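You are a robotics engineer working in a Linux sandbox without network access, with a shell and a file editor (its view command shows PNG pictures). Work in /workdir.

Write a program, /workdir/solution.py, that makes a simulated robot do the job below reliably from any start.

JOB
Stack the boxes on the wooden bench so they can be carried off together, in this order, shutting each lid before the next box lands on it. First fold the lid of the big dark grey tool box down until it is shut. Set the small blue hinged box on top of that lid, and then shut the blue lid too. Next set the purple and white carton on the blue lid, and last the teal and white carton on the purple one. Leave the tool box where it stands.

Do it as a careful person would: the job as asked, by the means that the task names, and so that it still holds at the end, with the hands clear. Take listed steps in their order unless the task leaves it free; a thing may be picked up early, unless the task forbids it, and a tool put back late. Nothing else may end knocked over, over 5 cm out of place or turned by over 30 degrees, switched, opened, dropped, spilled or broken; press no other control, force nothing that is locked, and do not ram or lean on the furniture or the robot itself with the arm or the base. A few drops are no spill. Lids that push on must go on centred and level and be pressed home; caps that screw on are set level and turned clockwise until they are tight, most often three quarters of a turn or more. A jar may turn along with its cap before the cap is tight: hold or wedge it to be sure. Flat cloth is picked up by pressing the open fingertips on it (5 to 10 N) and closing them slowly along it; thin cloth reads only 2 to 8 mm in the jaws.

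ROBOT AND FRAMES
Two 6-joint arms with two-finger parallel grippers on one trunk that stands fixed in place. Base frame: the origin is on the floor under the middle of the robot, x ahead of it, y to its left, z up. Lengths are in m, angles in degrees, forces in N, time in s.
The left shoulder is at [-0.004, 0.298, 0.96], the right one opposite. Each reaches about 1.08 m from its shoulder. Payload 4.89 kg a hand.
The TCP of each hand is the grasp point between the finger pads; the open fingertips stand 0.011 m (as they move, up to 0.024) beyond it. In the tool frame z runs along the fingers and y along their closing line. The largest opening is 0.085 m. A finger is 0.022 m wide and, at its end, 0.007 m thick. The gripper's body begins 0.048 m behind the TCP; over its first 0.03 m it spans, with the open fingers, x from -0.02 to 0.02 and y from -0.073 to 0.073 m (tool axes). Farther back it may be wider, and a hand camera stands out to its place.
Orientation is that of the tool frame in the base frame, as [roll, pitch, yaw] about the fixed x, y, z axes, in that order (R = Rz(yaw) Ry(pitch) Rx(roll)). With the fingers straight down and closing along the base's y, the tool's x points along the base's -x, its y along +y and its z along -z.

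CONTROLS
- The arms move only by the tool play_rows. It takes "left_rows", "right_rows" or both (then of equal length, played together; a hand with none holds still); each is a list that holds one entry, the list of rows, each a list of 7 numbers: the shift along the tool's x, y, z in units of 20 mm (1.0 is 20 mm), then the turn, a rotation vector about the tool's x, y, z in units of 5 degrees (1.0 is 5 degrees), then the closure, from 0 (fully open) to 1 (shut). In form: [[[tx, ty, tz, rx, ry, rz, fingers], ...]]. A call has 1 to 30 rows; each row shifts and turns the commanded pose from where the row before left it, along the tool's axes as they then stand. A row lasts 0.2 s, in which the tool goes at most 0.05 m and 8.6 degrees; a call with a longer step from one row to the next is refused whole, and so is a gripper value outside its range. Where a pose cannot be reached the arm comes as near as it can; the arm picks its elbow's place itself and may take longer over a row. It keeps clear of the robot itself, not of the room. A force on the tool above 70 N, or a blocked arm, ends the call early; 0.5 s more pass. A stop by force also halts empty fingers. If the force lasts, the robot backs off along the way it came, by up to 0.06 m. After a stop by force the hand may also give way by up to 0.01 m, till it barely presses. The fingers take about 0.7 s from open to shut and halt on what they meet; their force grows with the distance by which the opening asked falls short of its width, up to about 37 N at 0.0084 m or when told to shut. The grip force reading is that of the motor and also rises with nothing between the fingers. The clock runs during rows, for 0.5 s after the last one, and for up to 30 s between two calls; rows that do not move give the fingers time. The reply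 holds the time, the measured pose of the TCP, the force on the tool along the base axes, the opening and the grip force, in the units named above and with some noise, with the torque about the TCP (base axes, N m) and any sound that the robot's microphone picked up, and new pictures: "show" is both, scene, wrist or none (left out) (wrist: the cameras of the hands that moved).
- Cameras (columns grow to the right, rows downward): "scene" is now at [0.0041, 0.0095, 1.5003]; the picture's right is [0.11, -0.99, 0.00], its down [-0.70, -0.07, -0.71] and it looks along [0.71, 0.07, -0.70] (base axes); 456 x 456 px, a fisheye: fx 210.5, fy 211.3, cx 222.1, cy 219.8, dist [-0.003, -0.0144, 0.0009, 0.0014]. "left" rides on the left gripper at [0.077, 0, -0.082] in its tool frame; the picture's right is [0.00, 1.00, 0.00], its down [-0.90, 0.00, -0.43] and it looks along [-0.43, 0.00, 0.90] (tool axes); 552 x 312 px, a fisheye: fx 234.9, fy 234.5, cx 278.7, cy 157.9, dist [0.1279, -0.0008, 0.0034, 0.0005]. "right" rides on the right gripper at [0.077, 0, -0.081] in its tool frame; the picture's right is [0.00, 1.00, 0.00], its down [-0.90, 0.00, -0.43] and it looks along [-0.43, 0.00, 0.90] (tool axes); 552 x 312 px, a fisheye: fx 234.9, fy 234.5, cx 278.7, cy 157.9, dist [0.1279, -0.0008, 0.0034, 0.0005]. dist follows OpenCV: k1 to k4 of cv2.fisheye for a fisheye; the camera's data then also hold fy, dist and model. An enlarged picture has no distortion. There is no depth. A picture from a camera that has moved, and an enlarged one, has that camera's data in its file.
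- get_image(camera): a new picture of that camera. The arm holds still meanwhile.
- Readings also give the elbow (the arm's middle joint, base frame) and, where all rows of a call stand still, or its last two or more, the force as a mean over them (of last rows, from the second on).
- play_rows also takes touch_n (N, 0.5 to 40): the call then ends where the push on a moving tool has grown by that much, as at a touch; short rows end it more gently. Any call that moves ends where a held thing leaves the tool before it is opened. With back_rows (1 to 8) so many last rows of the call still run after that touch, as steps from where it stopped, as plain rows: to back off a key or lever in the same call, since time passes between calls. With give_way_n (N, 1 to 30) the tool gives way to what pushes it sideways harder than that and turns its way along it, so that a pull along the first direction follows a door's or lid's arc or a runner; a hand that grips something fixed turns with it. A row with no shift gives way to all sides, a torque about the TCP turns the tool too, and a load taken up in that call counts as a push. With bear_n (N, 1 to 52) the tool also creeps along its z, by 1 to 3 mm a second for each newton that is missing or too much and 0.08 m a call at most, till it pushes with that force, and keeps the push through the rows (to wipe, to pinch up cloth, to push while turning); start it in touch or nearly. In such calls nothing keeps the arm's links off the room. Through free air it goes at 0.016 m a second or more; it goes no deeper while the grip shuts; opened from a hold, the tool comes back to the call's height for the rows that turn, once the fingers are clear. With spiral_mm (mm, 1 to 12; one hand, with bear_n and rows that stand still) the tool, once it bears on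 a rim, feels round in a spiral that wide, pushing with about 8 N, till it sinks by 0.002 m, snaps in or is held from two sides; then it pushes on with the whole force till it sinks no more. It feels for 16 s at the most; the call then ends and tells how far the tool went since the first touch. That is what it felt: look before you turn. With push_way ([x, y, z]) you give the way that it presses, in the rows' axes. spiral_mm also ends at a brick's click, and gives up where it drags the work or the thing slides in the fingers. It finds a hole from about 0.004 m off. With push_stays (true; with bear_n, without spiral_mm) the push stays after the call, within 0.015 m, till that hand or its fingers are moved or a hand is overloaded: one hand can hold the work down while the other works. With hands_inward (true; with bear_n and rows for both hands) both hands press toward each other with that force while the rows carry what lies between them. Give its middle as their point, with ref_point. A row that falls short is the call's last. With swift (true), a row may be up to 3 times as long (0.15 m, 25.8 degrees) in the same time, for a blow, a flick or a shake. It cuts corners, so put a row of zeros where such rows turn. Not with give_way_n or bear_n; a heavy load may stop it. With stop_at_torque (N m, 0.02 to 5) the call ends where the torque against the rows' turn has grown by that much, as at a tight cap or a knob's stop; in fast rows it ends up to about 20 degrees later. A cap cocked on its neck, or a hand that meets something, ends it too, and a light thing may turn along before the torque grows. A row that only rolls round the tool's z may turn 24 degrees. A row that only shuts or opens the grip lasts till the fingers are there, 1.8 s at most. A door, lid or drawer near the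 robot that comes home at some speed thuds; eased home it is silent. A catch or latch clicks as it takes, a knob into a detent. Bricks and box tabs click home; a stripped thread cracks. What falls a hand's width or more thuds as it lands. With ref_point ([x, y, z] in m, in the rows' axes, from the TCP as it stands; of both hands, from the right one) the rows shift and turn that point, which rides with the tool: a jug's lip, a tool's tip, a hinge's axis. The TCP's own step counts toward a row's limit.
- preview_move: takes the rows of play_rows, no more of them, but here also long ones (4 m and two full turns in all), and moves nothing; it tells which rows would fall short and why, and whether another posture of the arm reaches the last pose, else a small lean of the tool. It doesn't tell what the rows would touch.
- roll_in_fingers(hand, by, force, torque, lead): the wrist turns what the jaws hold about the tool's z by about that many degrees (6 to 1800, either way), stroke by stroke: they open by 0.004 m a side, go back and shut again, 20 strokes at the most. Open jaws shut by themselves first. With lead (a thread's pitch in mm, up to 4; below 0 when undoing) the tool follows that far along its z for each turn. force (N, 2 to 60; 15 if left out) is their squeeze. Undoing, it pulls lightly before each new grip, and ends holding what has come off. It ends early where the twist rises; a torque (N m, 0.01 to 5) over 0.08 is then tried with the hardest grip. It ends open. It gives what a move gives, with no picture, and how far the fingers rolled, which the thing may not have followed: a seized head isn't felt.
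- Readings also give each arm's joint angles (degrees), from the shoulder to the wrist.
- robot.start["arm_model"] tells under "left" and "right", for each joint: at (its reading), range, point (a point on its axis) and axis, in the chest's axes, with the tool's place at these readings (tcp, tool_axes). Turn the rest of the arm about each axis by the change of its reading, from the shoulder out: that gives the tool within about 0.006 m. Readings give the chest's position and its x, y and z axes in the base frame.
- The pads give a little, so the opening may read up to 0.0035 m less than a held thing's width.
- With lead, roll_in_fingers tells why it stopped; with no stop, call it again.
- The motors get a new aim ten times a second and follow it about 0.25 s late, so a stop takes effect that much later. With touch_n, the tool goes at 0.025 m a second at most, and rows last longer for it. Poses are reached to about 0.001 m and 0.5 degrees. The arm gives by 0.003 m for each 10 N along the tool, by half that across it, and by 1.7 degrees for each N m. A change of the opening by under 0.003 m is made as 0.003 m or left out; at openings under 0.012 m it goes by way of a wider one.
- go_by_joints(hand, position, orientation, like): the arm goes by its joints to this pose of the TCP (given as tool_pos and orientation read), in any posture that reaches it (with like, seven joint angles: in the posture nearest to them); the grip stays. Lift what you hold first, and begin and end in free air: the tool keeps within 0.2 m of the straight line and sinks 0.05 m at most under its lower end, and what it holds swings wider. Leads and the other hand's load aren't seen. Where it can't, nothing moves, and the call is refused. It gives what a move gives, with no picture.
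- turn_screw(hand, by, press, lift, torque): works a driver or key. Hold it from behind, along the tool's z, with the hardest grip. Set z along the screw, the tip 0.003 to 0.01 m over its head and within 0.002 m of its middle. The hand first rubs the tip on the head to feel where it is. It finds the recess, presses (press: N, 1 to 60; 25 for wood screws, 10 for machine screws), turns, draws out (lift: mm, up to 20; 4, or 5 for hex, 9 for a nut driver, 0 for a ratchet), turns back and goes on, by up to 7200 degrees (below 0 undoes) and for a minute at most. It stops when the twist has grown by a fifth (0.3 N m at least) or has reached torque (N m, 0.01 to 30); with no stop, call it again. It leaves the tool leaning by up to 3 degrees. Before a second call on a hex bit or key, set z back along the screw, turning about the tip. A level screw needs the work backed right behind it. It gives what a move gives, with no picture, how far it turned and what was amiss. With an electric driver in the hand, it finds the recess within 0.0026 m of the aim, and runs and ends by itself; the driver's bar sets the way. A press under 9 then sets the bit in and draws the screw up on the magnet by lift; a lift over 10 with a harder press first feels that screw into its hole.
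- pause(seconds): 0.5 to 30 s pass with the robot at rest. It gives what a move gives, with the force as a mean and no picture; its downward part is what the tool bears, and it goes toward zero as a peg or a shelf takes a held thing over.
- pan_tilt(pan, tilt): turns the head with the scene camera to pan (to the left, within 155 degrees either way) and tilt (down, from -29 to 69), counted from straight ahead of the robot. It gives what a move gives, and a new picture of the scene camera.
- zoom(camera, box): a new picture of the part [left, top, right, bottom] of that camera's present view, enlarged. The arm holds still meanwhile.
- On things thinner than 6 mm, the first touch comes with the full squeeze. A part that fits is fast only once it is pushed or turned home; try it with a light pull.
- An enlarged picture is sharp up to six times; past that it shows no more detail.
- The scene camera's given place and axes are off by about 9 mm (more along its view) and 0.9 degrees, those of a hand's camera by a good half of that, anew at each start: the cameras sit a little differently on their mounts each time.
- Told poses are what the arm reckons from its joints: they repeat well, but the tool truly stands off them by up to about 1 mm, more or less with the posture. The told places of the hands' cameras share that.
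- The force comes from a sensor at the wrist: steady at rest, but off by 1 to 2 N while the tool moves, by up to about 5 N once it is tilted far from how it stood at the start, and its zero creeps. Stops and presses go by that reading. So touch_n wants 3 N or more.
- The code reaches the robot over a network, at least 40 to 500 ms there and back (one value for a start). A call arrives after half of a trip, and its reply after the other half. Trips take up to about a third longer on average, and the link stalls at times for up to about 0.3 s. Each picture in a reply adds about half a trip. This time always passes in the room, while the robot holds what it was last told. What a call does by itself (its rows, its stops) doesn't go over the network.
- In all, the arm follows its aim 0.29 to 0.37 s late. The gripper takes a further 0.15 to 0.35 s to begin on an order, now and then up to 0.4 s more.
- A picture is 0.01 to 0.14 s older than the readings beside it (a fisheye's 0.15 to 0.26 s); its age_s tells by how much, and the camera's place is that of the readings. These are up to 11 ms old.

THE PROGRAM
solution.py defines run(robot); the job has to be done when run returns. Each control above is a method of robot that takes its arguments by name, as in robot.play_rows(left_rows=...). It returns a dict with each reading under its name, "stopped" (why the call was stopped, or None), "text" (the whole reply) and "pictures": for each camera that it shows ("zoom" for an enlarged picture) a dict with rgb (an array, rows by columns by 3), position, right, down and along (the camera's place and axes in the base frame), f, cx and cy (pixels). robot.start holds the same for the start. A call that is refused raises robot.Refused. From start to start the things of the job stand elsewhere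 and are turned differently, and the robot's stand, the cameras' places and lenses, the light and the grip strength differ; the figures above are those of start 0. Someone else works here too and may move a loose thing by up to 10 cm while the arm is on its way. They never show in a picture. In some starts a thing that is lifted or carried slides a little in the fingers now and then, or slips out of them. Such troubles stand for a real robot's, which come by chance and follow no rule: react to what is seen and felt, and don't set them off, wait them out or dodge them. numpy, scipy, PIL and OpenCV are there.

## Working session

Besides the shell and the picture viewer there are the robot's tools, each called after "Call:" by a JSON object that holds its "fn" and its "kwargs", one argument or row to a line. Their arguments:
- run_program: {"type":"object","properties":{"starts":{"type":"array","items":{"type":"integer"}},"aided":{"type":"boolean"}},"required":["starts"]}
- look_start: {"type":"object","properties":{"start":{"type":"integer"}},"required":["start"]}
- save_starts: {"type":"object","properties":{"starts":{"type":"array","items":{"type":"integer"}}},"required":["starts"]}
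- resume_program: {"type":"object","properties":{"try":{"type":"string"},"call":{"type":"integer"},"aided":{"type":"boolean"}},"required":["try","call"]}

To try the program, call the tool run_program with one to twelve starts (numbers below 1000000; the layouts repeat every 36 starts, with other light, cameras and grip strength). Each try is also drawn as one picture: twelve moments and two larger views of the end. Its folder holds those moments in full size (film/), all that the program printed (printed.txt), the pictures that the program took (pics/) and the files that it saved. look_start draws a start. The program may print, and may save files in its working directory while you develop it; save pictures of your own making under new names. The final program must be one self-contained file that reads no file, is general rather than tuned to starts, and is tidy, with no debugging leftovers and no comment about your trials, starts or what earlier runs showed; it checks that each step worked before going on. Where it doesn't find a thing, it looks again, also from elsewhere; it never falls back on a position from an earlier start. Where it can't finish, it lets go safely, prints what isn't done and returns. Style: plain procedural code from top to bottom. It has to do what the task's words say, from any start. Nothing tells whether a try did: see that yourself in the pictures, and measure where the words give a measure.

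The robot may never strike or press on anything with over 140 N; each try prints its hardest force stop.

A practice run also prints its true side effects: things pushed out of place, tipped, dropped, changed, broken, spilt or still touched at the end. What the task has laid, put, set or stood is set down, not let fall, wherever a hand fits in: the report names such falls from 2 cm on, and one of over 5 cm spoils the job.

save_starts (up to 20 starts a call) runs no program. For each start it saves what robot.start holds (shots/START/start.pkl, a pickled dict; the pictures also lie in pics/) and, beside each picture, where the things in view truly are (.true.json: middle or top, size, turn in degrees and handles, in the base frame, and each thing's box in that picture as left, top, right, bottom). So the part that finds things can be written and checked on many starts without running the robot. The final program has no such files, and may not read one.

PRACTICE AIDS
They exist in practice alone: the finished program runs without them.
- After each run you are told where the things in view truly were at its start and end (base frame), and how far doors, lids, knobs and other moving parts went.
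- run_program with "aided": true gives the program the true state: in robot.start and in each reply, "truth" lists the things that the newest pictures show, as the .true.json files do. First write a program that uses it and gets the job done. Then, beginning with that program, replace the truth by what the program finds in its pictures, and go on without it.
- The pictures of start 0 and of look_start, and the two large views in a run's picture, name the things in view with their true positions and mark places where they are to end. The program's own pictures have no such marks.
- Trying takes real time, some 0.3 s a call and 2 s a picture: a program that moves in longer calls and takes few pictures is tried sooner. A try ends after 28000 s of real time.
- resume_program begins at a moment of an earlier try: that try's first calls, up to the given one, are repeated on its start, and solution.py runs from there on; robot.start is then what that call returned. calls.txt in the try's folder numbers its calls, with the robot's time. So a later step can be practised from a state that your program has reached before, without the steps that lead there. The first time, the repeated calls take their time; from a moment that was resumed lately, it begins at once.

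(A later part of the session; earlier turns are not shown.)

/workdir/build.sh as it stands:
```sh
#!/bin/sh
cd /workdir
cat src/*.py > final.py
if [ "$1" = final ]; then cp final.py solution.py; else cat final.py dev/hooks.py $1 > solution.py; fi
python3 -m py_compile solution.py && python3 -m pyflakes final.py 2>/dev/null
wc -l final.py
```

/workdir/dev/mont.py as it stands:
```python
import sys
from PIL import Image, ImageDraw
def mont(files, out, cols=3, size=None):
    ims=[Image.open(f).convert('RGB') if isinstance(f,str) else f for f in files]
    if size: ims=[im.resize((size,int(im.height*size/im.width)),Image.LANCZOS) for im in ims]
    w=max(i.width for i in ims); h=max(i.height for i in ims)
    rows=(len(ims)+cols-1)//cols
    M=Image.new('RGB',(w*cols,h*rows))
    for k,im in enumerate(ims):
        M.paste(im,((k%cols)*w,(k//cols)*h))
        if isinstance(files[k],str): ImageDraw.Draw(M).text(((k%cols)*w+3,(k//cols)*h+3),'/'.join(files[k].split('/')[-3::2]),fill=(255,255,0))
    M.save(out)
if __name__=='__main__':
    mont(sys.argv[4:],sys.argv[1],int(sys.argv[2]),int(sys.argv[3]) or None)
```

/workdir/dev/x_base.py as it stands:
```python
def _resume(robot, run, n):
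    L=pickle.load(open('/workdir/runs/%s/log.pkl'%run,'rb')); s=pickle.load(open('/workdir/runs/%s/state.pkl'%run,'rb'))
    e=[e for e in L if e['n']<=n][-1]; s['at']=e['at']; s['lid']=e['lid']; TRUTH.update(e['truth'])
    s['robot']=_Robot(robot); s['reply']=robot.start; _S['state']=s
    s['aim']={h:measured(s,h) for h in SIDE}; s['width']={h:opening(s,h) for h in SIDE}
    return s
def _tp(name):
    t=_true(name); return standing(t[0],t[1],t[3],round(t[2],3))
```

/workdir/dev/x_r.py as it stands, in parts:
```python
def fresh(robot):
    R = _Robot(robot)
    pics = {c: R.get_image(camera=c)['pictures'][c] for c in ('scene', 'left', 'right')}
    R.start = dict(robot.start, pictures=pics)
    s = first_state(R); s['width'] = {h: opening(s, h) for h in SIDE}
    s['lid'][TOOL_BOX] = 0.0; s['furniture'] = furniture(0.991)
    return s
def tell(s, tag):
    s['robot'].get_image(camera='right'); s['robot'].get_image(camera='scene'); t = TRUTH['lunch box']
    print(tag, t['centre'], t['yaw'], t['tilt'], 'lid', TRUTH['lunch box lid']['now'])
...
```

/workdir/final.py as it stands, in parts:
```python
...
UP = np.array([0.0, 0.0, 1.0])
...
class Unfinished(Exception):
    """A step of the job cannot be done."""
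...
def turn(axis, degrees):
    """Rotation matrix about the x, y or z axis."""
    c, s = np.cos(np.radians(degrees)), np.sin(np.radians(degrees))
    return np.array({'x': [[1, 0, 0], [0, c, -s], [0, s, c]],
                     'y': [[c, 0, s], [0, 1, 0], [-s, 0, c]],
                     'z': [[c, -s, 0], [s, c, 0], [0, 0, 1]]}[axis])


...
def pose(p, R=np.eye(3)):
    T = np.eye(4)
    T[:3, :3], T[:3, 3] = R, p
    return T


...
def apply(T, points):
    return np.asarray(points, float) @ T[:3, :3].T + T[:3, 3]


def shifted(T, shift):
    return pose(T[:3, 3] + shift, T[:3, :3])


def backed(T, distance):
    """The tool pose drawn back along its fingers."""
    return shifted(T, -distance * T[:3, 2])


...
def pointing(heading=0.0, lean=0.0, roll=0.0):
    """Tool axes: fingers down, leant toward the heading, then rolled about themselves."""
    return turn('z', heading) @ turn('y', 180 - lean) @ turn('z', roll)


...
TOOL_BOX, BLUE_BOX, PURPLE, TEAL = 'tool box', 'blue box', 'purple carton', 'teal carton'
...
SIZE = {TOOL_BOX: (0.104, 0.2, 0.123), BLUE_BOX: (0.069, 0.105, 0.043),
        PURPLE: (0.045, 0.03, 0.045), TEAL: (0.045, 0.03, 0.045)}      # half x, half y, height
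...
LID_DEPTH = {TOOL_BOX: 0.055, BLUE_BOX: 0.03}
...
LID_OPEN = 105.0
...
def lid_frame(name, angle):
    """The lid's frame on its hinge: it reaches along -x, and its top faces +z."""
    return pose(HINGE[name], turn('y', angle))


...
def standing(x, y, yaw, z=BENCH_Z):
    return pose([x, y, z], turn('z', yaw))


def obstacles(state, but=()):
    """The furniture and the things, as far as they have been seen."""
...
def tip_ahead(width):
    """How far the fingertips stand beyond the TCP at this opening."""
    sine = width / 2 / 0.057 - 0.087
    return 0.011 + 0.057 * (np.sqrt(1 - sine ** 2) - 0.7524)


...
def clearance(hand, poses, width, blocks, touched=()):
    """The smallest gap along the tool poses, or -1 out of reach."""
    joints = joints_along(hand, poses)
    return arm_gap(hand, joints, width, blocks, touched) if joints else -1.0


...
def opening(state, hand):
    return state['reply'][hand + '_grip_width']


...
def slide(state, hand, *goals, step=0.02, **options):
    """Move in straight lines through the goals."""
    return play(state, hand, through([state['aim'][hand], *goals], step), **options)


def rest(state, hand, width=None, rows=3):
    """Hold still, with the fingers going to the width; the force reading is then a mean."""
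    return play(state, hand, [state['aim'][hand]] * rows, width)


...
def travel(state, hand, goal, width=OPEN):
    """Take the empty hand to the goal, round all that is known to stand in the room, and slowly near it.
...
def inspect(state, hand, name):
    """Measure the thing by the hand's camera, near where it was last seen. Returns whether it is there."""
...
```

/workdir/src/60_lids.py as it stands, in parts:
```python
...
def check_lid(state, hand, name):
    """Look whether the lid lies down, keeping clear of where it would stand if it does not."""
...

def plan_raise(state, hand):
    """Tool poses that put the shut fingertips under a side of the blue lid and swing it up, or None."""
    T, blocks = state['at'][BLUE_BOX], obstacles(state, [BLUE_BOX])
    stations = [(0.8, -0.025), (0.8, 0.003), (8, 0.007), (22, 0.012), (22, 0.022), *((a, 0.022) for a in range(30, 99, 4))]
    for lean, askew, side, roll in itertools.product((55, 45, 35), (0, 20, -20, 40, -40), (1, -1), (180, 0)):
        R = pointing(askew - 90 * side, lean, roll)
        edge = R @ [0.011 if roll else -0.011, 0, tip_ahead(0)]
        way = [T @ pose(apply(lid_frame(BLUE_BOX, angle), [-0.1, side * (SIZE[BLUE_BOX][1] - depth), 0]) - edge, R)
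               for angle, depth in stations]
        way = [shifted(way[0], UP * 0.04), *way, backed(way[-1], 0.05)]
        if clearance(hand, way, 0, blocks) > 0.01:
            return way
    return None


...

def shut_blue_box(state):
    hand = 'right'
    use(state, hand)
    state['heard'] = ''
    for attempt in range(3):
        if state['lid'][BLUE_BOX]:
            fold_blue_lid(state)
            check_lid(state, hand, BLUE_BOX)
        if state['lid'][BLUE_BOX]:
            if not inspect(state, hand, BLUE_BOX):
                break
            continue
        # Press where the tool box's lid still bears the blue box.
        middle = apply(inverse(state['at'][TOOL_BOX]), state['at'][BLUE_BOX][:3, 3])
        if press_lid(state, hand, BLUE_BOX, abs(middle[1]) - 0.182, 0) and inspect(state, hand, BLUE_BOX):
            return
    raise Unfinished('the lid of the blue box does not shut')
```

View /workdir/dev/out.png

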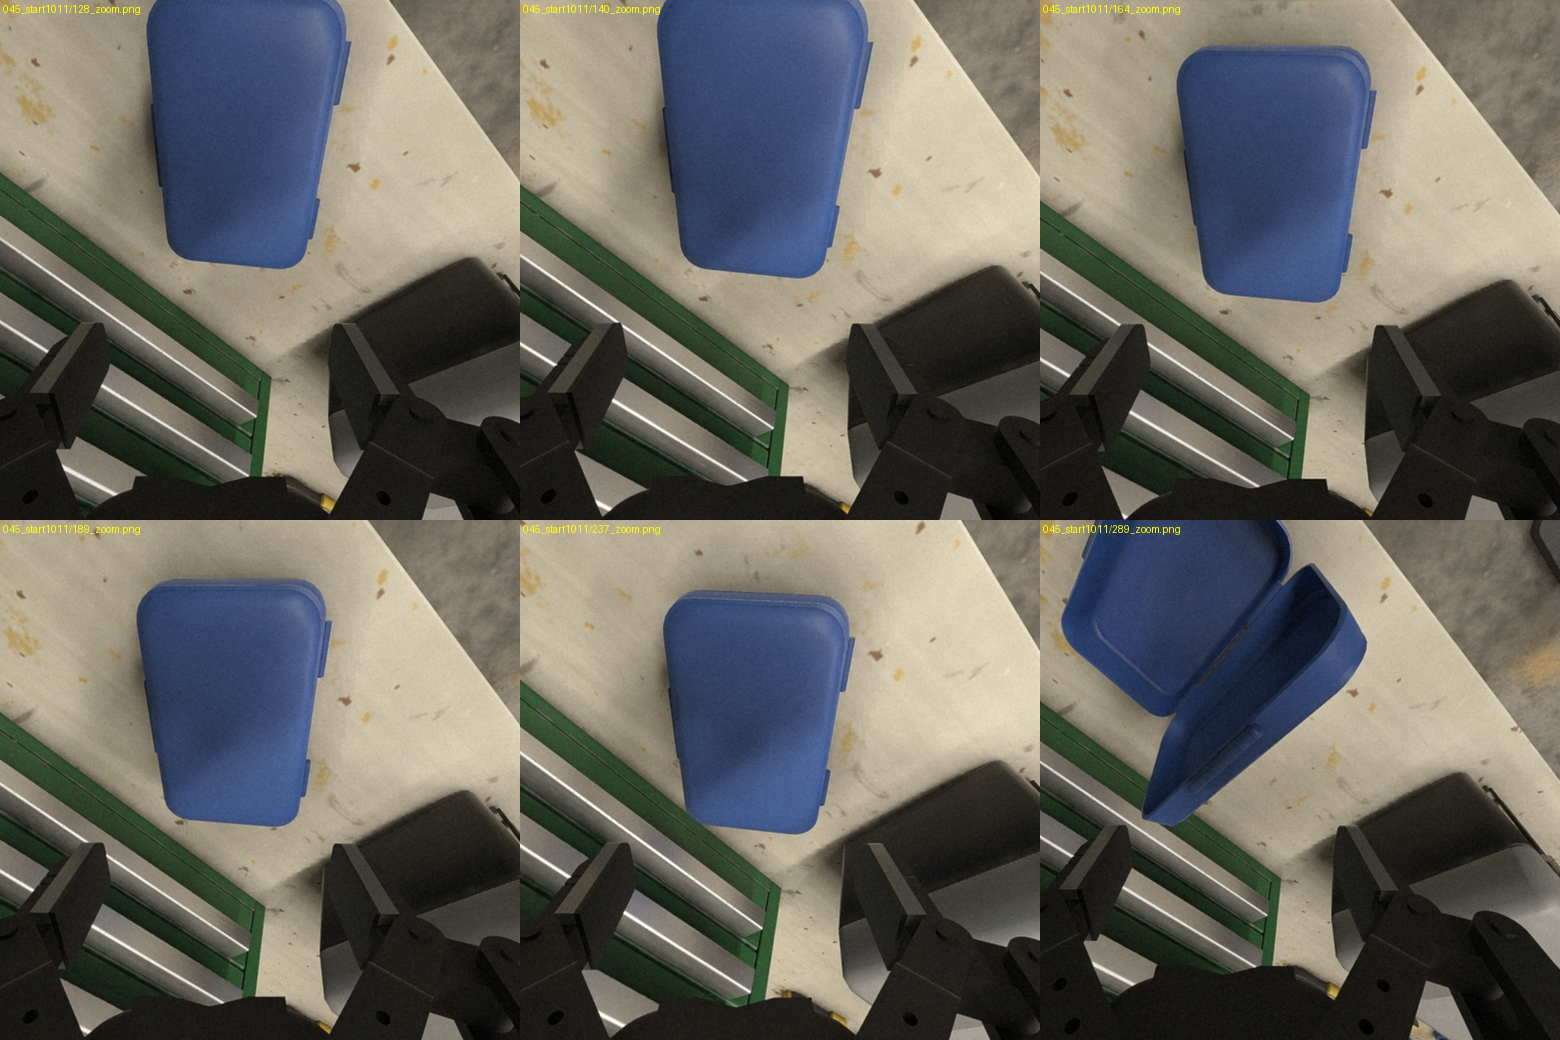

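```bash
cd /workdir && cat runs/045_start1011/printed.txt | head -20; grep -n "   w" runs/045_start1011/trace.txt | cut -c1-230 | awk '{print}' | grep -v "w 1 " | tail -42 | sed 's/box \[[^]]*\] [^ ]* lid [^ ]*//; s/T \[[^]]*\]//'; grep -h "in hand" runs/043_*/trace.txt | head -12
```

```text
start [0.754, -0.472, 0.922] 40.0 0 lid 2.6
False
after [0.797, -0.424, 0.922] 44.0 0 lid 2.6
knocked [0.757, -0.577, 0.922] -2.0 0 lid 105.0
True
after [0.757, -0.577, 0.922] -2.0 0 lid 105.0
knocked [0.915, -0.451, 0.922] 90.0 0 lid 105.0
True
after [0.915, -0.451, 0.922] 90.0 0 lid 105.0
knocked [0.905, -0.451, 0.922] 89.0 0 lid 27.9
True
after [0.905, -0.451, 0.922] 89.0 0 lid 27.9
knocked [0.697, -0.354, 0.922] -151.0 0 lid 105.0
True
after [0.697, -0.354, 0.922] -151.0 0 lid 105.0
knocked [0.712, -0.474, 0.922] -80.0 0 lid 2.6
False
after [0.717, -0.376, 0.922] -88.0 0 lid 2.6
247:316  1088    w 27 tcp [0.7327, -0.4699, 1.1627] F [0.3, 0.2, -1.3]  w 0.0849  blue [0.712, -0.474, 0.922] -80.0 0 2.6
250:319  1096    w 30 tcp [0.6884, -0.513, 1.1574] F [-0.2, -0.3, -0.5]  w 0.0849  blue [0.712, -0.474, 0.922] -80.0 0 2.6
251:320  1104    w 13 tcp [0.6693, -0.5275, 1.1621] F [0.3, -1.0, 0.5]  w 0.0849  blue [0.712, -0.474, 0.922] -80.0 0 2.6
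256:324  1110    w 17 tcp [0.6944, -0.4491, 1.1475] F [0.0, -0.1, -0.6]  w 0.0849  blue [0.712, -0.474, 0.922] -80.0 0 2.6
260:327  1116    w 30 tcp [0.7007, -0.6306, 1.0055] F [-1.5, -1.6, 2.3]  w 0.0  blue [0.712, -0.474, 0.922] -80.0 0 2.6
262:329  1125    w 30 tcp [0.6992, -0.5906, 0.988] F [-1.9, -2.1, 2.2]  w 0.0  blue [0.712, -0.459, 0.922] -82.0 0 22.8
263:330  1132    w 30 tcp [0.7683, -0.5707, 1.0483] F [-1.9, -1.2, 2.3]  w 0.0  blue [0.713, -0.451, 0.922] -82.0 0 2.6
264:331  1139    w 23 tcp [0.7959, -0.6045, 1.0781] F [-1.8, -0.8, 2.6]  w 0.0  blue [0.713, -0.451, 0.922] -82.0 0 2.6
265:332  1145    w 2 tcp [0.7912, -0.6286, 1.095] F [-1.7, -1.1, 2.4]  w 0.0  blue [0.713, -0.451, 0.922] -82.0 0 2.6
266:333  1146    w 26 tcp [0.6826, -0.4501, 1.1626] F [-0.2, -0.4, -0.2]  w 0.0849  blue [0.713, -0.451, 0.922] -82.0 0 2.6
269:336  1154    w 27 tcp [0.7232, -0.436, 1.163] F [0.0, 0.1, -0.8]  w 0.0849  blue [0.713, -0.451, 0.922] -82.0 0 2.6
272:339  1162    w 30 tcp [0.7501, -0.4628, 1.1599] F [-0.5, -0.8, 0.1]  w 0.0849  blue [0.713, -0.451, 0.922] -82.0 0 2.6
273:340  1170    w 12 tcp [0.7601, -0.4766, 1.1629] F [-0.2, -0.7, 0.2]  w 0.0849  blue [0.713, -0.451, 0.922] -82.0 0 2.6
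277:343  1174    w 17 tcp [0.6825, -0.4506, 1.1474] F [-0.2, -0.7, 0.6]  w 0.0849  blue [0.713, -0.451, 0.922] -82.0 0 2.6
281:346  1180    w 30 tcp [0.7003, -0.604, 1.0181] F [-2.0, -1.3, 2.4]  w 0.0  blue [0.713, -0.451, 0.922] -82.0 0 2.6
282:347  1188    w 2 tcp [0.6974, -0.6053, 0.9914] F [-1.4, -1.1, 2.3]  w 0.0  blue [0.713, -0.451, 0.922] -82.0 0 2.6
283:348  1190    w 30 tcp [0.6984, -0.5641, 0.9871] F [-2.1, -2.3, 1.9]  w 0.0  blue [0.713, -0.435, 0.922] -84.0 0 23.4
284:349  1197    w 30 tcp [0.7682, -0.5465, 1.0476] F [-2.1, -1.3, 2.8]  w 0.0  blue [0.714, -0.424, 0.922] -84.0 0 2.6
285:350  1204    w 23 tcp [0.7944, -0.5799, 1.0775] F [-2.0, -0.9, 2.9]  w 0.0  blue [0.714, -0.424, 0.922] -84.0 0 2.6
286:351  1209    w 2 tcp [0.7894, -0.6048, 1.0951] F [-1.9, -1.7, 1.9]  w 0.0  blue [0.714, -0.424, 0.922] -84.0 0 2.6
287:352  1210    w 26 tcp [0.684, -0.4257, 1.1624] F [-0.3, 0.2, 0.2]  w 0.0852  blue [0.714, -0.424, 0.922] -84.0 0 2.6
291:356  1220    w 27 tcp [0.728, -0.4123, 1.1635] F [-0.1, 0.0, -0.3]  w 0.0852  blue [0.714, -0.424, 0.922] -84.0 0 2.6
294:359  1228    w 30 tcp [0.7567, -0.4369, 1.1603] F [-1.0, -0.2, 0.3]  w 0.0852  blue [0.714, -0.424, 0.922] -84.0 0 2.6
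295:360  1235    w 12 tcp [0.767, -0.4485, 1.1627] F [-1.2, -0.5, 0.4]  w 0.0852  blue [0.714, -0.424, 0.922] -84.0 0 2.6
299:363  1240    w 17 tcp [0.6854, -0.4272, 1.1475] F [0.4, -0.2, 0.1]  w 0.0852  blue [0.714, -0.424, 0.922] -84.0 0 2.6
303:366  1246    w 30 tcp [0.6963, -0.5784, 1.0176] F [-1.6, -1.0, 2.9]  w 0.0  blue [0.714, -0.424, 0.922] -84.0 0 2.6
304:367  1254    w 2 tcp [0.6926, -0.5786, 0.9917] F [-1.4, -1.6, 2.9]  w 0.0  blue [0.714, -0.424, 0.922] -84.0 0 2.6
305:368  1255    w 30 tcp [0.6952, -0.5386, 0.9878] F [-1.9, -2.2, 1.2]  w 0.0  blue [0.714, -0.409, 0.922] -86.0 0 23.5
306:369  1262    w 30 tcp [0.7652, -0.523, 1.0478] F [-2.0, -1.9, 2.5]  w 0.0  blue [0.715, -0.399, 0.922] -86.0 0 2.6
307:370  1269    w 23 tcp [0.7911, -0.5589, 1.0782] F [-1.8, -1.0, 2.0]  w 0.0  blue [0.715, -0.399, 0.922] -86.0 0 2.6
308:371  1274    w 2 tcp [0.7849, -0.5828, 1.0951] F [-1.8, -1.2, 2.2]  w 0.0  blue [0.715, -0.399, 0.922] -86.0 0 2.6
309:372  1276    w 27 tcp [0.6856, -0.4015, 1.1634] F [-0.2, 0.0, -0.6]  w 0.0852  blue [0.715, -0.399, 0.922] -86.0 0 2.6
312:375  1284    w 27 tcp [0.73, -0.3878, 1.1624] F [0.1, -0.3, 0.1]  w 0.0852  blue [0.715, -0.399, 0.922] -86.0 0 2.6
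316:379  1294    w 30 tcp [0.7107, -0.4347, 1.1593] F [-0.5, -0.5, 0.6]  w 0.0852  blue [0.715, -0.399, 0.922] -86.0 0 2.6
317:380  1301    w 13 tcp [0.7018, -0.4526, 1.1637] F [-0.8, -0.3, 0.8]  w 0.0852  blue [0.715, -0.399, 0.922] -86.0 0 2.6
321:383  1306    w 17 tcp [0.6856, -0.4039, 1.1482] F [-0.2, 0.0, -0.3]  w 0.0852  blue [0.715, -0.399, 0.922] -86.0 0 2.6
325:386  1312    w 30 tcp [0.6941, -0.5527, 1.0319] F [-1.5, -1.0, 2.7]  w 0.0  blue [0.715, -0.399, 0.922] -86.0 0 2.6
326:387  1320    w 3 tcp [0.6891, -0.5545, 0.9917] F [-1.8, -0.9, 2.7]  w 0.0  blue [0.715, -0.399, 0.922] -86.0 0 2.6
327:388  1322    w 30 tcp [0.694, -0.5173, 0.9882] F [-2.1, -1.8, 1.5]  w 0.0  blue [0.716, -0.388, 0.922] -87.0 0 23.3
328:389  1329    w 30 tcp [0.7606, -0.5015, 1.0479] F [-2.2, -1.0, 2.0]  w 0.0  blue [0.717, -0.376, 0.922] -88.0 0 2.6
329:390  1336    w 24 tcp [0.7885, -0.5369, 1.0784] F [-1.9, -1.3, 2.1]  w 0.0  blue [0.717, -0.376, 0.922] -88.0 0 2.6
330:391  1341    w 2 tcp [0.7817, -0.561, 1.0958] F [-1.9, -1.3, 2.1]  w 0.0  blue [0.717, -0.376, 0.922] -88.0 0 2.6
 71   147 in hand w 0.0032 17.7 Fz -2.6 nominal  err 4.1 2.2 15.9 yaw -0.3 tilt 0/9 | seen  err 4.0 -0.8 21.1 yaw -0.3 tilt 1/9
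115   265 in hand w 0.0596 6.4 Fz -2.6 nominal  err -1.6 0.0 0.2 yaw -0.2 tilt 0/0 | seen  err -2.1 0.2 -2.2 yaw -0.2 tilt 1/0
146   337 in hand w 0.0596 6.5 Fz -2.1 nominal  err -0.8 -0.4 -0.5 yaw -0.4 tilt 0/0 | seen  err 0.3 -0.7 -1.6 yaw -0.4 tilt 1/0
 68   141 in hand w 0.003 15.6 Fz -1.9 nominal  err 3.3 1.6 14.7 yaw -0.3 tilt 0/9 | seen  err 3.3 0.2 17.4 yaw -0.3 tilt 1/9
114   261 in hand w 0.0597 9.0 Fz -3.1 nominal  err 0.1 0.2 0.8 yaw -0.4 tilt 0/0 | seen  err 1.9 -0.5 -0.7 yaw -0.4 tilt 0/0
135   305 in hand w 0.0593 8.9 Fz -1.2 nominal  err 0.4 0.3 4.1 yaw -0.3 tilt 0/2 | seen  err 1.9 -0.2 -1.0 yaw -0.2 tilt 3/2
 73   142 in hand w 0.0029 37.5 Fz -2.4 nominal  err 3.4 -0.5 15.9 yaw 0.5 tilt 0/8 | seen  err 3.3 -0.8 14.3 yaw 0.5 tilt 1/8
140   317 in hand w 0.0592 19.0 Fz -2.2 nominal  err -0.3 -0.6 5.1 yaw -0.1 tilt 0/1 | seen  err 1.9 -1.3 -1.9 yaw -0.1 tilt 3/1
159   360 in hand w 0.0589 17.3 Fz -0.7 nominal  err 1.2 -1.0 1.6 yaw -0.1 tilt 1/1 | seen  err -1.4 -0.1 0.4 yaw -0.1 tilt 7/1
176   396 in hand w 0.0589 16.7 Fz -1.0 nominal  err 0.6 0.2 1.2 yaw -0.1 tilt 0/0 | seen  err 2.6 -0.5 -1.5 yaw -0.1 tilt 1/0
 72   168 in hand w 0.0028 40.5 Fz -2.6 nominal  err 3.0 -0.1 14.3 yaw 0.4 tilt 0/8 | seen  err 3.0 0.3 15.6 yaw 0.4 tilt 2/8
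120   312 in hand w 0.0592 13.2 Fz -2.4 nominal  err 1.6 0.2 0.2 yaw -0.1 tilt 0/1 | seen  err 3.4 -0.4 -2.6 yaw -0.1 tilt 0/1
```

```bash
cd /workdir && R=runs/046_start1011/pics; python3 dev/mont.py dev/out.png 3 520 $R/129_zoom.png $R/134_zoom.png $R/139_zoom.png $R/127_right.png $R/132_right.png $R/137_right.png
```

```text
(no output)
```

View /workdir/dev/out.png

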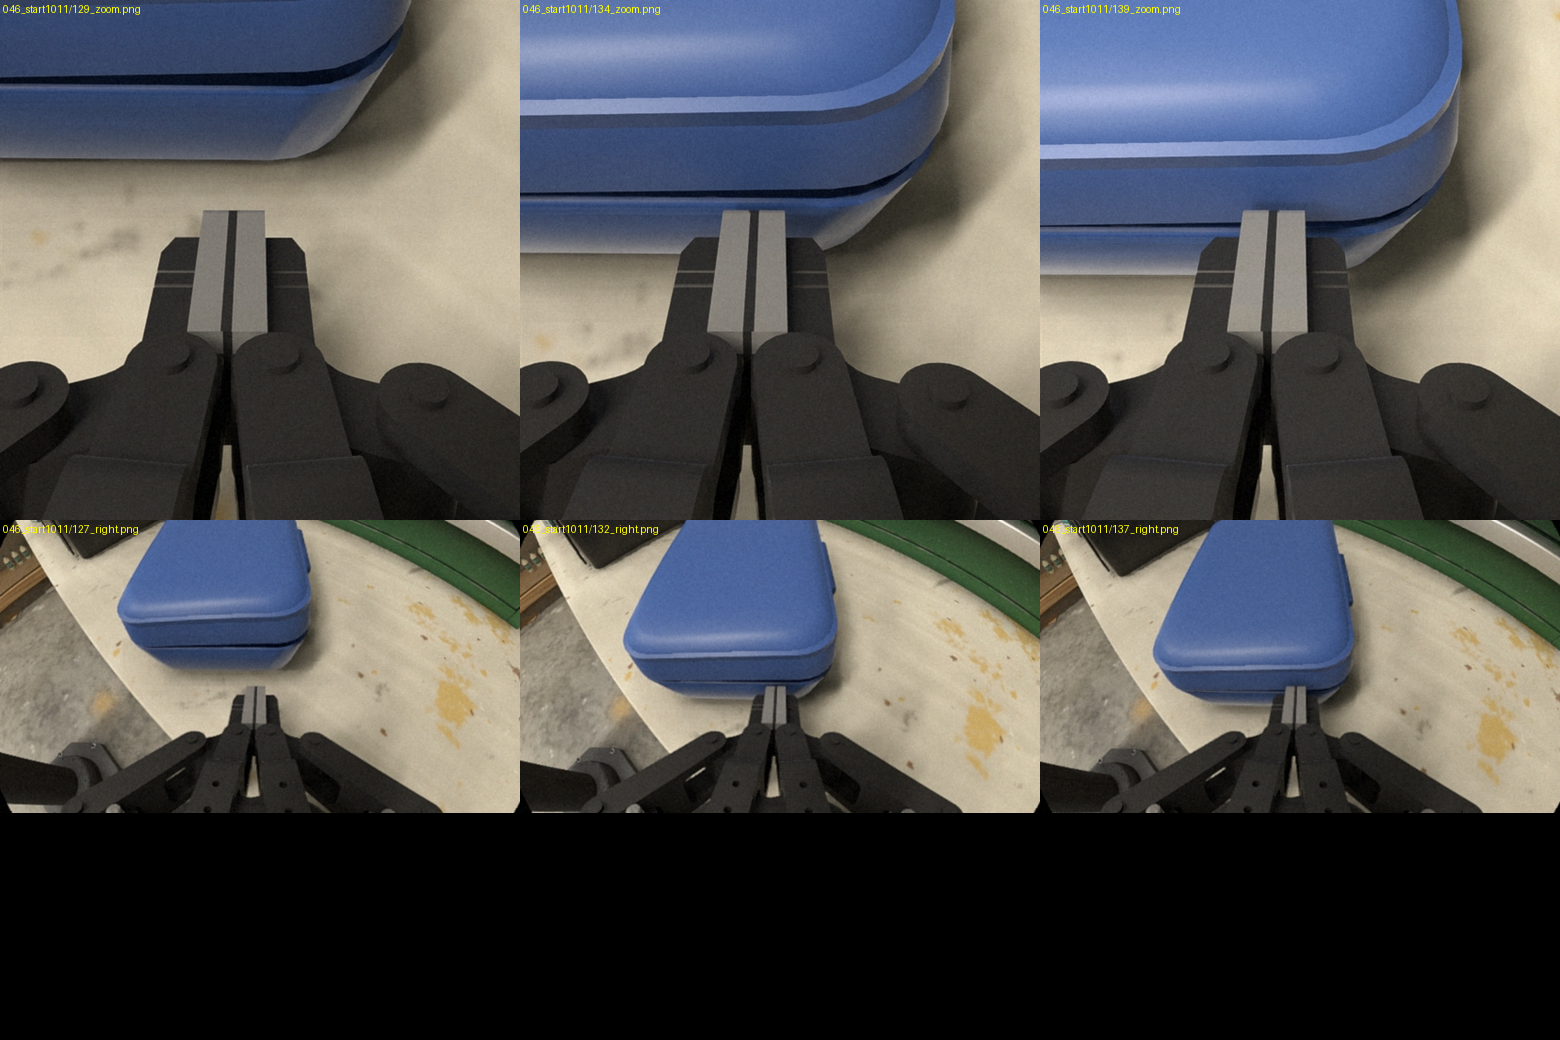

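```bash
cd /workdir && cat > dev/x_r2.py <<'E'
def raise_way(s, hand, leans=(55, 50, 60), shares=(1, 0.8, 0.6, 0.4)):
    T, blocks = s['at'][BLUE_BOX], obstacles(s, [BLUE_BOX])
    stations = [(-5.5, -0.025), (-5.5, 0.0), (3.5, 0.015), *((a, 0.016 + 0.00006 * a) for a in range(10, 101, 6))]
    for share, lean, askew, side, roll in itertools.product(shares, leans, (0, 15, -15, 30, -30), (1, -1), (180, 0)):
        way = []
        for angle, depth in stations:
            R = turn('y', share * max(0, angle)) @ pointing(askew - 90 * side, lean, roll)
            edge = R @ [0.011 if roll else -0.011, 0, tip_ahead(0)]
            way.append(T @ pose(apply(lid_frame(BLUE_BOX, angle), [-0.112, side * (SIZE[BLUE_BOX][1] - depth), 0]) - edge, R))
        way = [shifted(way[0], UP * 0.04), *way, backed(way[-1], 0.05)]
        if clearance(hand, way, 0, blocks) > 0.005:
            print('way', share, lean, askew, side, roll); return way
def run(robot):
    s = fresh(robot); hand = 'right'
    s['at'][TOOL_BOX] = standing(0.77, -0.028, 0); s['at'][BLUE_BOX] = _tp(BLUE_BOX); s['lid'][BLUE_BOX] = 0
    way = raise_way(s, hand); travel(s, hand, way[0], 0)
    for i, j in ((1, 4), (4, 5), (5, 7), (7, 10), (10, 13), (13, 17), (17, 30)):
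        slide(s, hand, *way[i:j], step=0.003); tell(s, 'st %d F %s' % (j, s['reply']['right_ft_force']))
        if i < 8: s['robot'].zoom(camera='right', box=[200, 110, 360, 270])
E
./build.sh "dev/x_base.py dev/x_r2.py"
```

```text
1385 final.py
```

Call:
{"fn": "resume_program", "kwargs": {
  "try": "044_start1011",
  "call": 91,
  "aided": true
}}

```text
start 1011: the program crashed; ended at 212 s after 0 calls; force stops 0; side effects: none; picture: runs/047_start1011/film.png
truly, at the start (base frame, m): second tool box lid middle [0.945, -0.028, 1.117], turned to 105.0 degrees (shut 0.0, open 105.0); lunch box middle [0.778, -0.592, 0.921], turned 29.0 degrees; lunch box lid middle [0.724, -0.494, 1.01], turned to 105.0 degrees (shut 0.0, open 105.0); staple carton middle [0.66, 0.469, 0.922], turned -128.0 degrees; anchor carton middle [0.698, 0.236, 0.922], turned 14.0 degrees
truly, at the end (base frame, m): second tool box lid middle [0.769, -0.028, 1.067], turned to -0.0 degrees (shut 0.0, open 105.0); lunch box middle [0.754, -0.472, 0.922], turned 40.0 degrees; lunch box lid middle [0.755, -0.473, 0.97], turned to 2.6 degrees (shut 0.0, open 105.0); staple carton middle [0.66, 0.469, 0.922], turned -128.0 degrees; anchor carton middle [0.698, 0.236, 0.922], turned 14.0 degrees; top fitting chest drawer middle [1.066, -0.5, 1.18], slid to 0.0 (shut 0.0, open 0.215); second fitting chest drawer middle [1.066, -0.5, 1.111], slid to 0.0 (shut 0.0, open 0.215); third fitting chest drawer middle [1.066, -0.5, 1.041], slid to 0.0 (shut 0.0, open 0.215)
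truly, parts that move: second tool box lid turns from 0 (shut) to 105 (open) degrees: 105 at the start, -0 to 105 on the way, -0 at the end; lunch box lid turns from 0 (shut) to 105 (open) degrees: 105 at the start, 2.6 to 105 on the way, 2.6 at the end; top fitting chest drawer slides from 0 (shut) to 215 (open) mm: 0 at the start, 0 to 0 on the way, 0 at the end; second fitting chest drawer slides from 0 (shut) to 215 (open) mm: 0 at the start, 0 to 0 on the way, 0 at the end; third fitting chest drawer slides from 0 (shut) to 215 (open) mm: 0 at the start, 0 to 0 on the way, 0 at the end
Traceback (most recent call last):
  File "solution.py", line 1489, in run
    s = fresh(robot); hand = 'right'
        ^^^^^
NameError: name 'fresh' is not defined. Did you mean: 'rest'?
```

```bash
cd /workdir && grep -n "def fresh" -r dev | head; ./build.sh "dev/x_base.py dev/x_r.py dev/x_r2.py"
```

```text
dev/x_r.py:1:def fresh(robot):
1385 final.py
```

Call:
{"fn": "resume_program", "kwargs": {
  "try": "044_start1011",
  "call": 91,
  "aided": true
}}

```text
start 1011: the program ran to its end; ended at 264 s after 32 calls; force stops 0; side effects: none; picture: runs/048_start1011/film.png
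truly, at the start (base frame, m): second tool box lid middle [0.945, -0.028, 1.117], turned to 105.0 degrees (shut 0.0, open 105.0); lunch box middle [0.778, -0.592, 0.921], turned 29.0 degrees; lunch box lid middle [0.724, -0.494, 1.01], turned to 105.0 degrees (shut 0.0, open 105.0); staple carton middle [0.66, 0.469, 0.922], turned -128.0 degrees; anchor carton middle [0.698, 0.236, 0.922], turned 14.0 degrees
truly, at the end (base frame, m): second tool box lid middle [0.769, -0.028, 1.067], turned to -0.0 degrees (shut 0.0, open 105.0); lunch box middle [0.761, -0.46, 0.922], turned 40.0 degrees; lunch box lid middle [0.762, -0.461, 0.97], turned to 2.6 degrees (shut 0.0, open 105.0); staple carton middle [0.66, 0.469, 0.922], turned -128.0 degrees; anchor carton middle [0.698, 0.236, 0.922], turned 14.0 degrees
truly, parts that move: second tool box lid turns from 0 (shut) to 105 (open) degrees: 105 at the start, -0 to 105 on the way, -0 at the end; lunch box lid turns from 0 (shut) to 105 (open) degrees: 105 at the start, 2.6 to 105 on the way, 2.6 at the end; top fitting chest drawer slides from 0 (shut) to 215 (open) mm: 0 at the start, 0 to 0 on the way, 0 at the end; second fitting chest drawer slides from 0 (shut) to 215 (open) mm: 0 at the start, 0 to 0 on the way, 0 at the end; third fitting chest drawer slides from 0 (shut) to 215 (open) mm: 0 at the start, 0 to 0 on the way, 0 at the end; bottom fitting chest drawer slides from 0 (shut) to 215 (open) mm: 0 at the start, 0 to 0 on the way, 0 at the end
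way 1 55 30 1 180
st 4 F [-2.0, -1.4, 1.7] [0.76, -0.464, 0.922] 41.0 0 lid 5.8
st 5 F [-1.0, -1.1, 1.4] [0.761, -0.462, 0.922] 41.0 0 lid 11.5
st 7 F [-1.1, -0.5, 1.4] [0.761, -0.46, 0.922] 40.0 0 lid 2.6
st 10 F [-0.8, 0.4, 0.7] [0.761, -0.46, 0.922] 40.0 0 lid 2.6
st 13 F [-0.3, 0.5, 0.4] [0.761, -0.46, 0.922] 40.0 0 lid 2.6
st 17 F [-0.3, 0.8, 0.1] [0.761, -0.46, 0.922] 40.0 0 lid 2.6
st 30 F [0.2, 1.4, 0.4] [0.761, -0.46, 0.922] 40.0 0 lid 2.6
```

```bash
cd /workdir && R=runs/048_start1011/pics; python3 dev/mont.py dev/out.png 4 400 $(ls $R/*zoom.png)
```

```text
(no output)
```

View /workdir/dev/out.png

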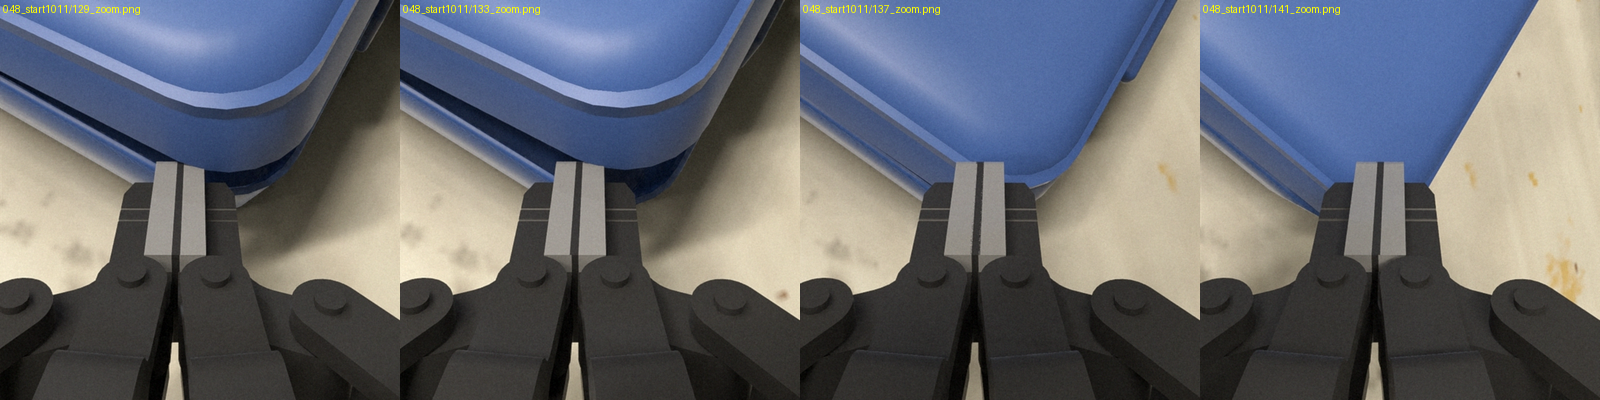

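```bash
cd /workdir && cat > dev/x_r2.py <<'E'
def raise_way(s, hand, width=0.04):
    T, blocks = s['at'][BLUE_BOX], obstacles(s, [BLUE_BOX])
    stations = [(-1.5, -0.025), (-1.5, 0.0), (4, 0.024), *((a, 0.024) for a in range(10, 101, 6))]
    for askew, lean, side, roll in itertools.product((0, 10, -10, 20, -20, 30, -30), (80, 75, 70), (1, -1), (90, -90)):
        R = pointing(askew - 90 * side, lean, roll)
        edge = R @ [0, -np.sign(R[2, 1]) * width / 2, tip_ahead(width)]
        way = [T @ lid_frame(BLUE_BOX, angle) @ pose([-0.108, side * (SIZE[BLUE_BOX][1] - depth), 0] - edge, R) for angle, depth in stations]
        way = [*way, backed(way[-1], 0.05)]
        if clearance(hand, way, width, blocks) > 0.003:
            print('way', lean, askew, side, roll); return way
def run(robot):
    s = fresh(robot); hand = 'right'
    s['at'][TOOL_BOX] = standing(0.77, -0.028, 0); s['at'][BLUE_BOX] = _tp(BLUE_BOX); s['lid'][BLUE_BOX] = 0
    way = raise_way(s, hand); travel(s, hand, way[0], 0.04)
    for i, j in ((1, 2), (2, 3), (3, 4), (4, 7), (7, 10), (10, 13), (13, 19), (19, 30)):
        if i == 4: rest(s, hand, 0.026, 5); print('w', opening(s, hand))
        if i == 19: rest(s, hand, 0.05, 5)
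        slide(s, hand, *way[i:j], step=0.003 if i < 4 else 0.008); tell(s, 'st %d F %s' % (j, s['reply']['right_ft_force']))
        if i < 5: s['robot'].zoom(camera='right', box=[170, 80, 390, 300])
E
./build.sh "dev/x_base.py dev/x_r.py dev/x_r2.py"
```

```text
1385 final.py
```

Call:
{"fn": "resume_program", "kwargs": {
  "try": "044_start1011",
  "call": 91,
  "aided": true
}}

```text
start 1011: the program ran to its end; ended at 253 s after 35 calls; force stops 0; side effects: none; picture: runs/049_start1011/film.png
truly, at the start (base frame, m): second tool box lid middle [0.945, -0.028, 1.117], turned to 105.0 degrees (shut 0.0, open 105.0); lunch box middle [0.778, -0.592, 0.921], turned 29.0 degrees; lunch box lid middle [0.724, -0.494, 1.01], turned to 105.0 degrees (shut 0.0, open 105.0); staple carton middle [0.66, 0.469, 0.922], turned -128.0 degrees; anchor carton middle [0.698, 0.236, 0.922], turned 14.0 degrees
truly, at the end (base frame, m): second tool box lid middle [0.769, -0.028, 1.067], turned to -0.0 degrees (shut 0.0, open 105.0); lunch box middle [0.765, -0.46, 0.922], turned 40.0 degrees; lunch box lid middle [0.693, -0.374, 1.01], turned to 105.0 degrees (shut 0.0, open 105.0); staple carton middle [0.66, 0.469, 0.922], turned -128.0 degrees; anchor carton middle [0.698, 0.236, 0.922], turned 14.0 degrees
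truly, parts that move: second tool box lid turns from 0 (shut) to 105 (open) degrees: 105 at the start, -0 to 105 on the way, -0 at the end; lunch box lid turns from 0 (shut) to 105 (open) degrees: 105 at the start, 2.6 to 105 on the way, 105 at the end; top fitting chest drawer slides from 0 (shut) to 215 (open) mm: 0 at the start, 0 to 0 on the way, 0 at the end; second fitting chest drawer slides from 0 (shut) to 215 (open) mm: 0 at the start, 0 to 0 on the way, 0 at the end; third fitting chest drawer slides from 0 (shut) to 215 (open) mm: 0 at the start, 0 to 0 on the way, 0 at the end; bottom fitting chest drawer slides from 0 (shut) to 215 (open) mm: 0 at the start, 0 to 0 on the way, 0 at the end
way 80 30 1 90
st 2 F [-3.2, -1.5, 3.7] [0.755, -0.471, 0.922] 40.0 0 lid 2.6
st 3 F [-2.7, -1.2, 2.4] [0.764, -0.459, 0.922] 41.0 0 lid 5.0
st 4 F [-2.2, -1.5, 2.4] [0.763, -0.458, 0.922] 41.0 0 lid 10.8
w 0.0312
st 7 F [-1.9, -0.4, 2.2] [0.764, -0.457, 0.922] 41.0 0 lid 30.1
st 10 F [-1.9, -1.7, 5.2] [0.764, -0.457, 0.922] 40.0 0 lid 47.4
st 13 F [-1.3, -0.5, 5.3] [0.764, -0.457, 0.922] 40.0 0 lid 65.2
st 19 F [-3.4, 0.8, 10.2] [0.765, -0.46, 0.922] 40.0 0 lid 101.8
st 30 F [-0.8, 0.6, 0.9] [0.765, -0.46, 0.922] 40.0 0 lid 105.0
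```

```bash
cd /workdir && python3 - <<'E'
import re
s=open('src/60_lids.py').read()
a=s.index('def plan_raise'); b=s.index('def shut_blue_box')
new='''def plan_raise(state, hand, width):
    """Tool poses that slip the lower finger in under a side of the blue lid, and those that swing it up."""
    T, blocks = state['at'][BLUE_BOX], obstacles(state, [BLUE_BOX])
    stations = [(-1.5, -0.025), (-1.5, 0), *((angle, 0.024) for angle in range(4, 101, 6))]
    for askew, lean, side, roll in itertools.product(sorted(range(-50, 51, 10), key=abs), (80, 75, 70),
                                                     (1, -1), (90, -90)):
        R = pointing(askew - 90 * side, lean, roll)
        tip = R @ [0, -np.sign(R[2, 1]) * width / 2, tip_ahead(width)]
        way = [T @ lid_frame(BLUE_BOX, angle) @ pose([-0.108, side * (SIZE[BLUE_BOX][1] - depth), 0] - tip, R)
               for angle, depth in stations]
        if clearance(hand, [*way, backed(way[-1], 0.05)], width, blocks) > 0.003:
            return way[:4], way[4:]
    raise Unfinished('the lid of the blue box has fallen and is out of reach')


def raise_blue_lid(state, hand):
    """Pinch a side of the fallen lid and swing it up, so that the box can be taken by its wall again."""
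    width = LID_DEPTH[BLUE_BOX] + 0.01
    entry, arc = plan_raise(state, hand, width)
    travel(state, hand, entry[0], width)
    if not slide(state, hand, *entry[1:], step=0.003, touch_n=8):
        rest(state, hand, LID_DEPTH[BLUE_BOX] - 0.004, 5)
        if opening(state, hand) > LID_DEPTH[BLUE_BOX] - 0.002:
            slide(state, hand, *arc, step=0.008)
    rest(state, hand, width + 0.01, 5)
    slide(state, hand, backed(state['aim'][hand], 0.05), step=0.005)


def reopen_blue_box(state, hand):
    """Raise the blue lid if a slip has thrown it down. Returns whether the box is seen standing open."""
    for attempt in range(4):
        last = state['at'][BLUE_BOX]
        if inspect(state, hand, BLUE_BOX):
            return True
        state['at'][BLUE_BOX] = last
        if not check_lid(state, hand, BLUE_BOX):
            break
        try:
            raise_blue_lid(state, hand)
        finally:
            state['lid'][BLUE_BOX] = LID_OPEN
    return False


'''
open('src/60_lids.py','w').write(s[:a]+new+s[b:])
E
cat dev/p5.py
```

```text
import sys; sys.path.insert(0,'/workdir/dev')
from p2 import *
rng=np.random.default_rng(0); n=ok=0; import collections; c=collections.Counter()
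for k in range(36):
    s=make(k); s['at'].pop(PURPLE); s['at'].pop(TEAL)
    hand,goal,g,path=plan_move(s,BLUE_BOX)
    for P in path[3:19:3]:
        T=standing(P[0,3]+rng.normal(0,0.015),P[1,3]+rng.normal(0,0.015),yaw_of(P)+rng.normal(0,8))
        if gap(swept(skin(BLUE_BOX,LID_OPEN),[T]),obstacles(s,[BLUE_BOX])[1:])<0.003: c['overlap']+=1; continue
        s2=dict(s,at=dict(s['at'],**{BLUE_BOX:T})); w=plan_raise(s2,'right'); n+=1
        if w: c[round(np.degrees(np.arccos(-w[0][2,2])))]+=1
        else: print(k,np.round(T[:2,3],3),round(yaw_of(T)),np.round((T-s['at'][TOOL_BOX])[:2,3],3))
print(n,c)
```

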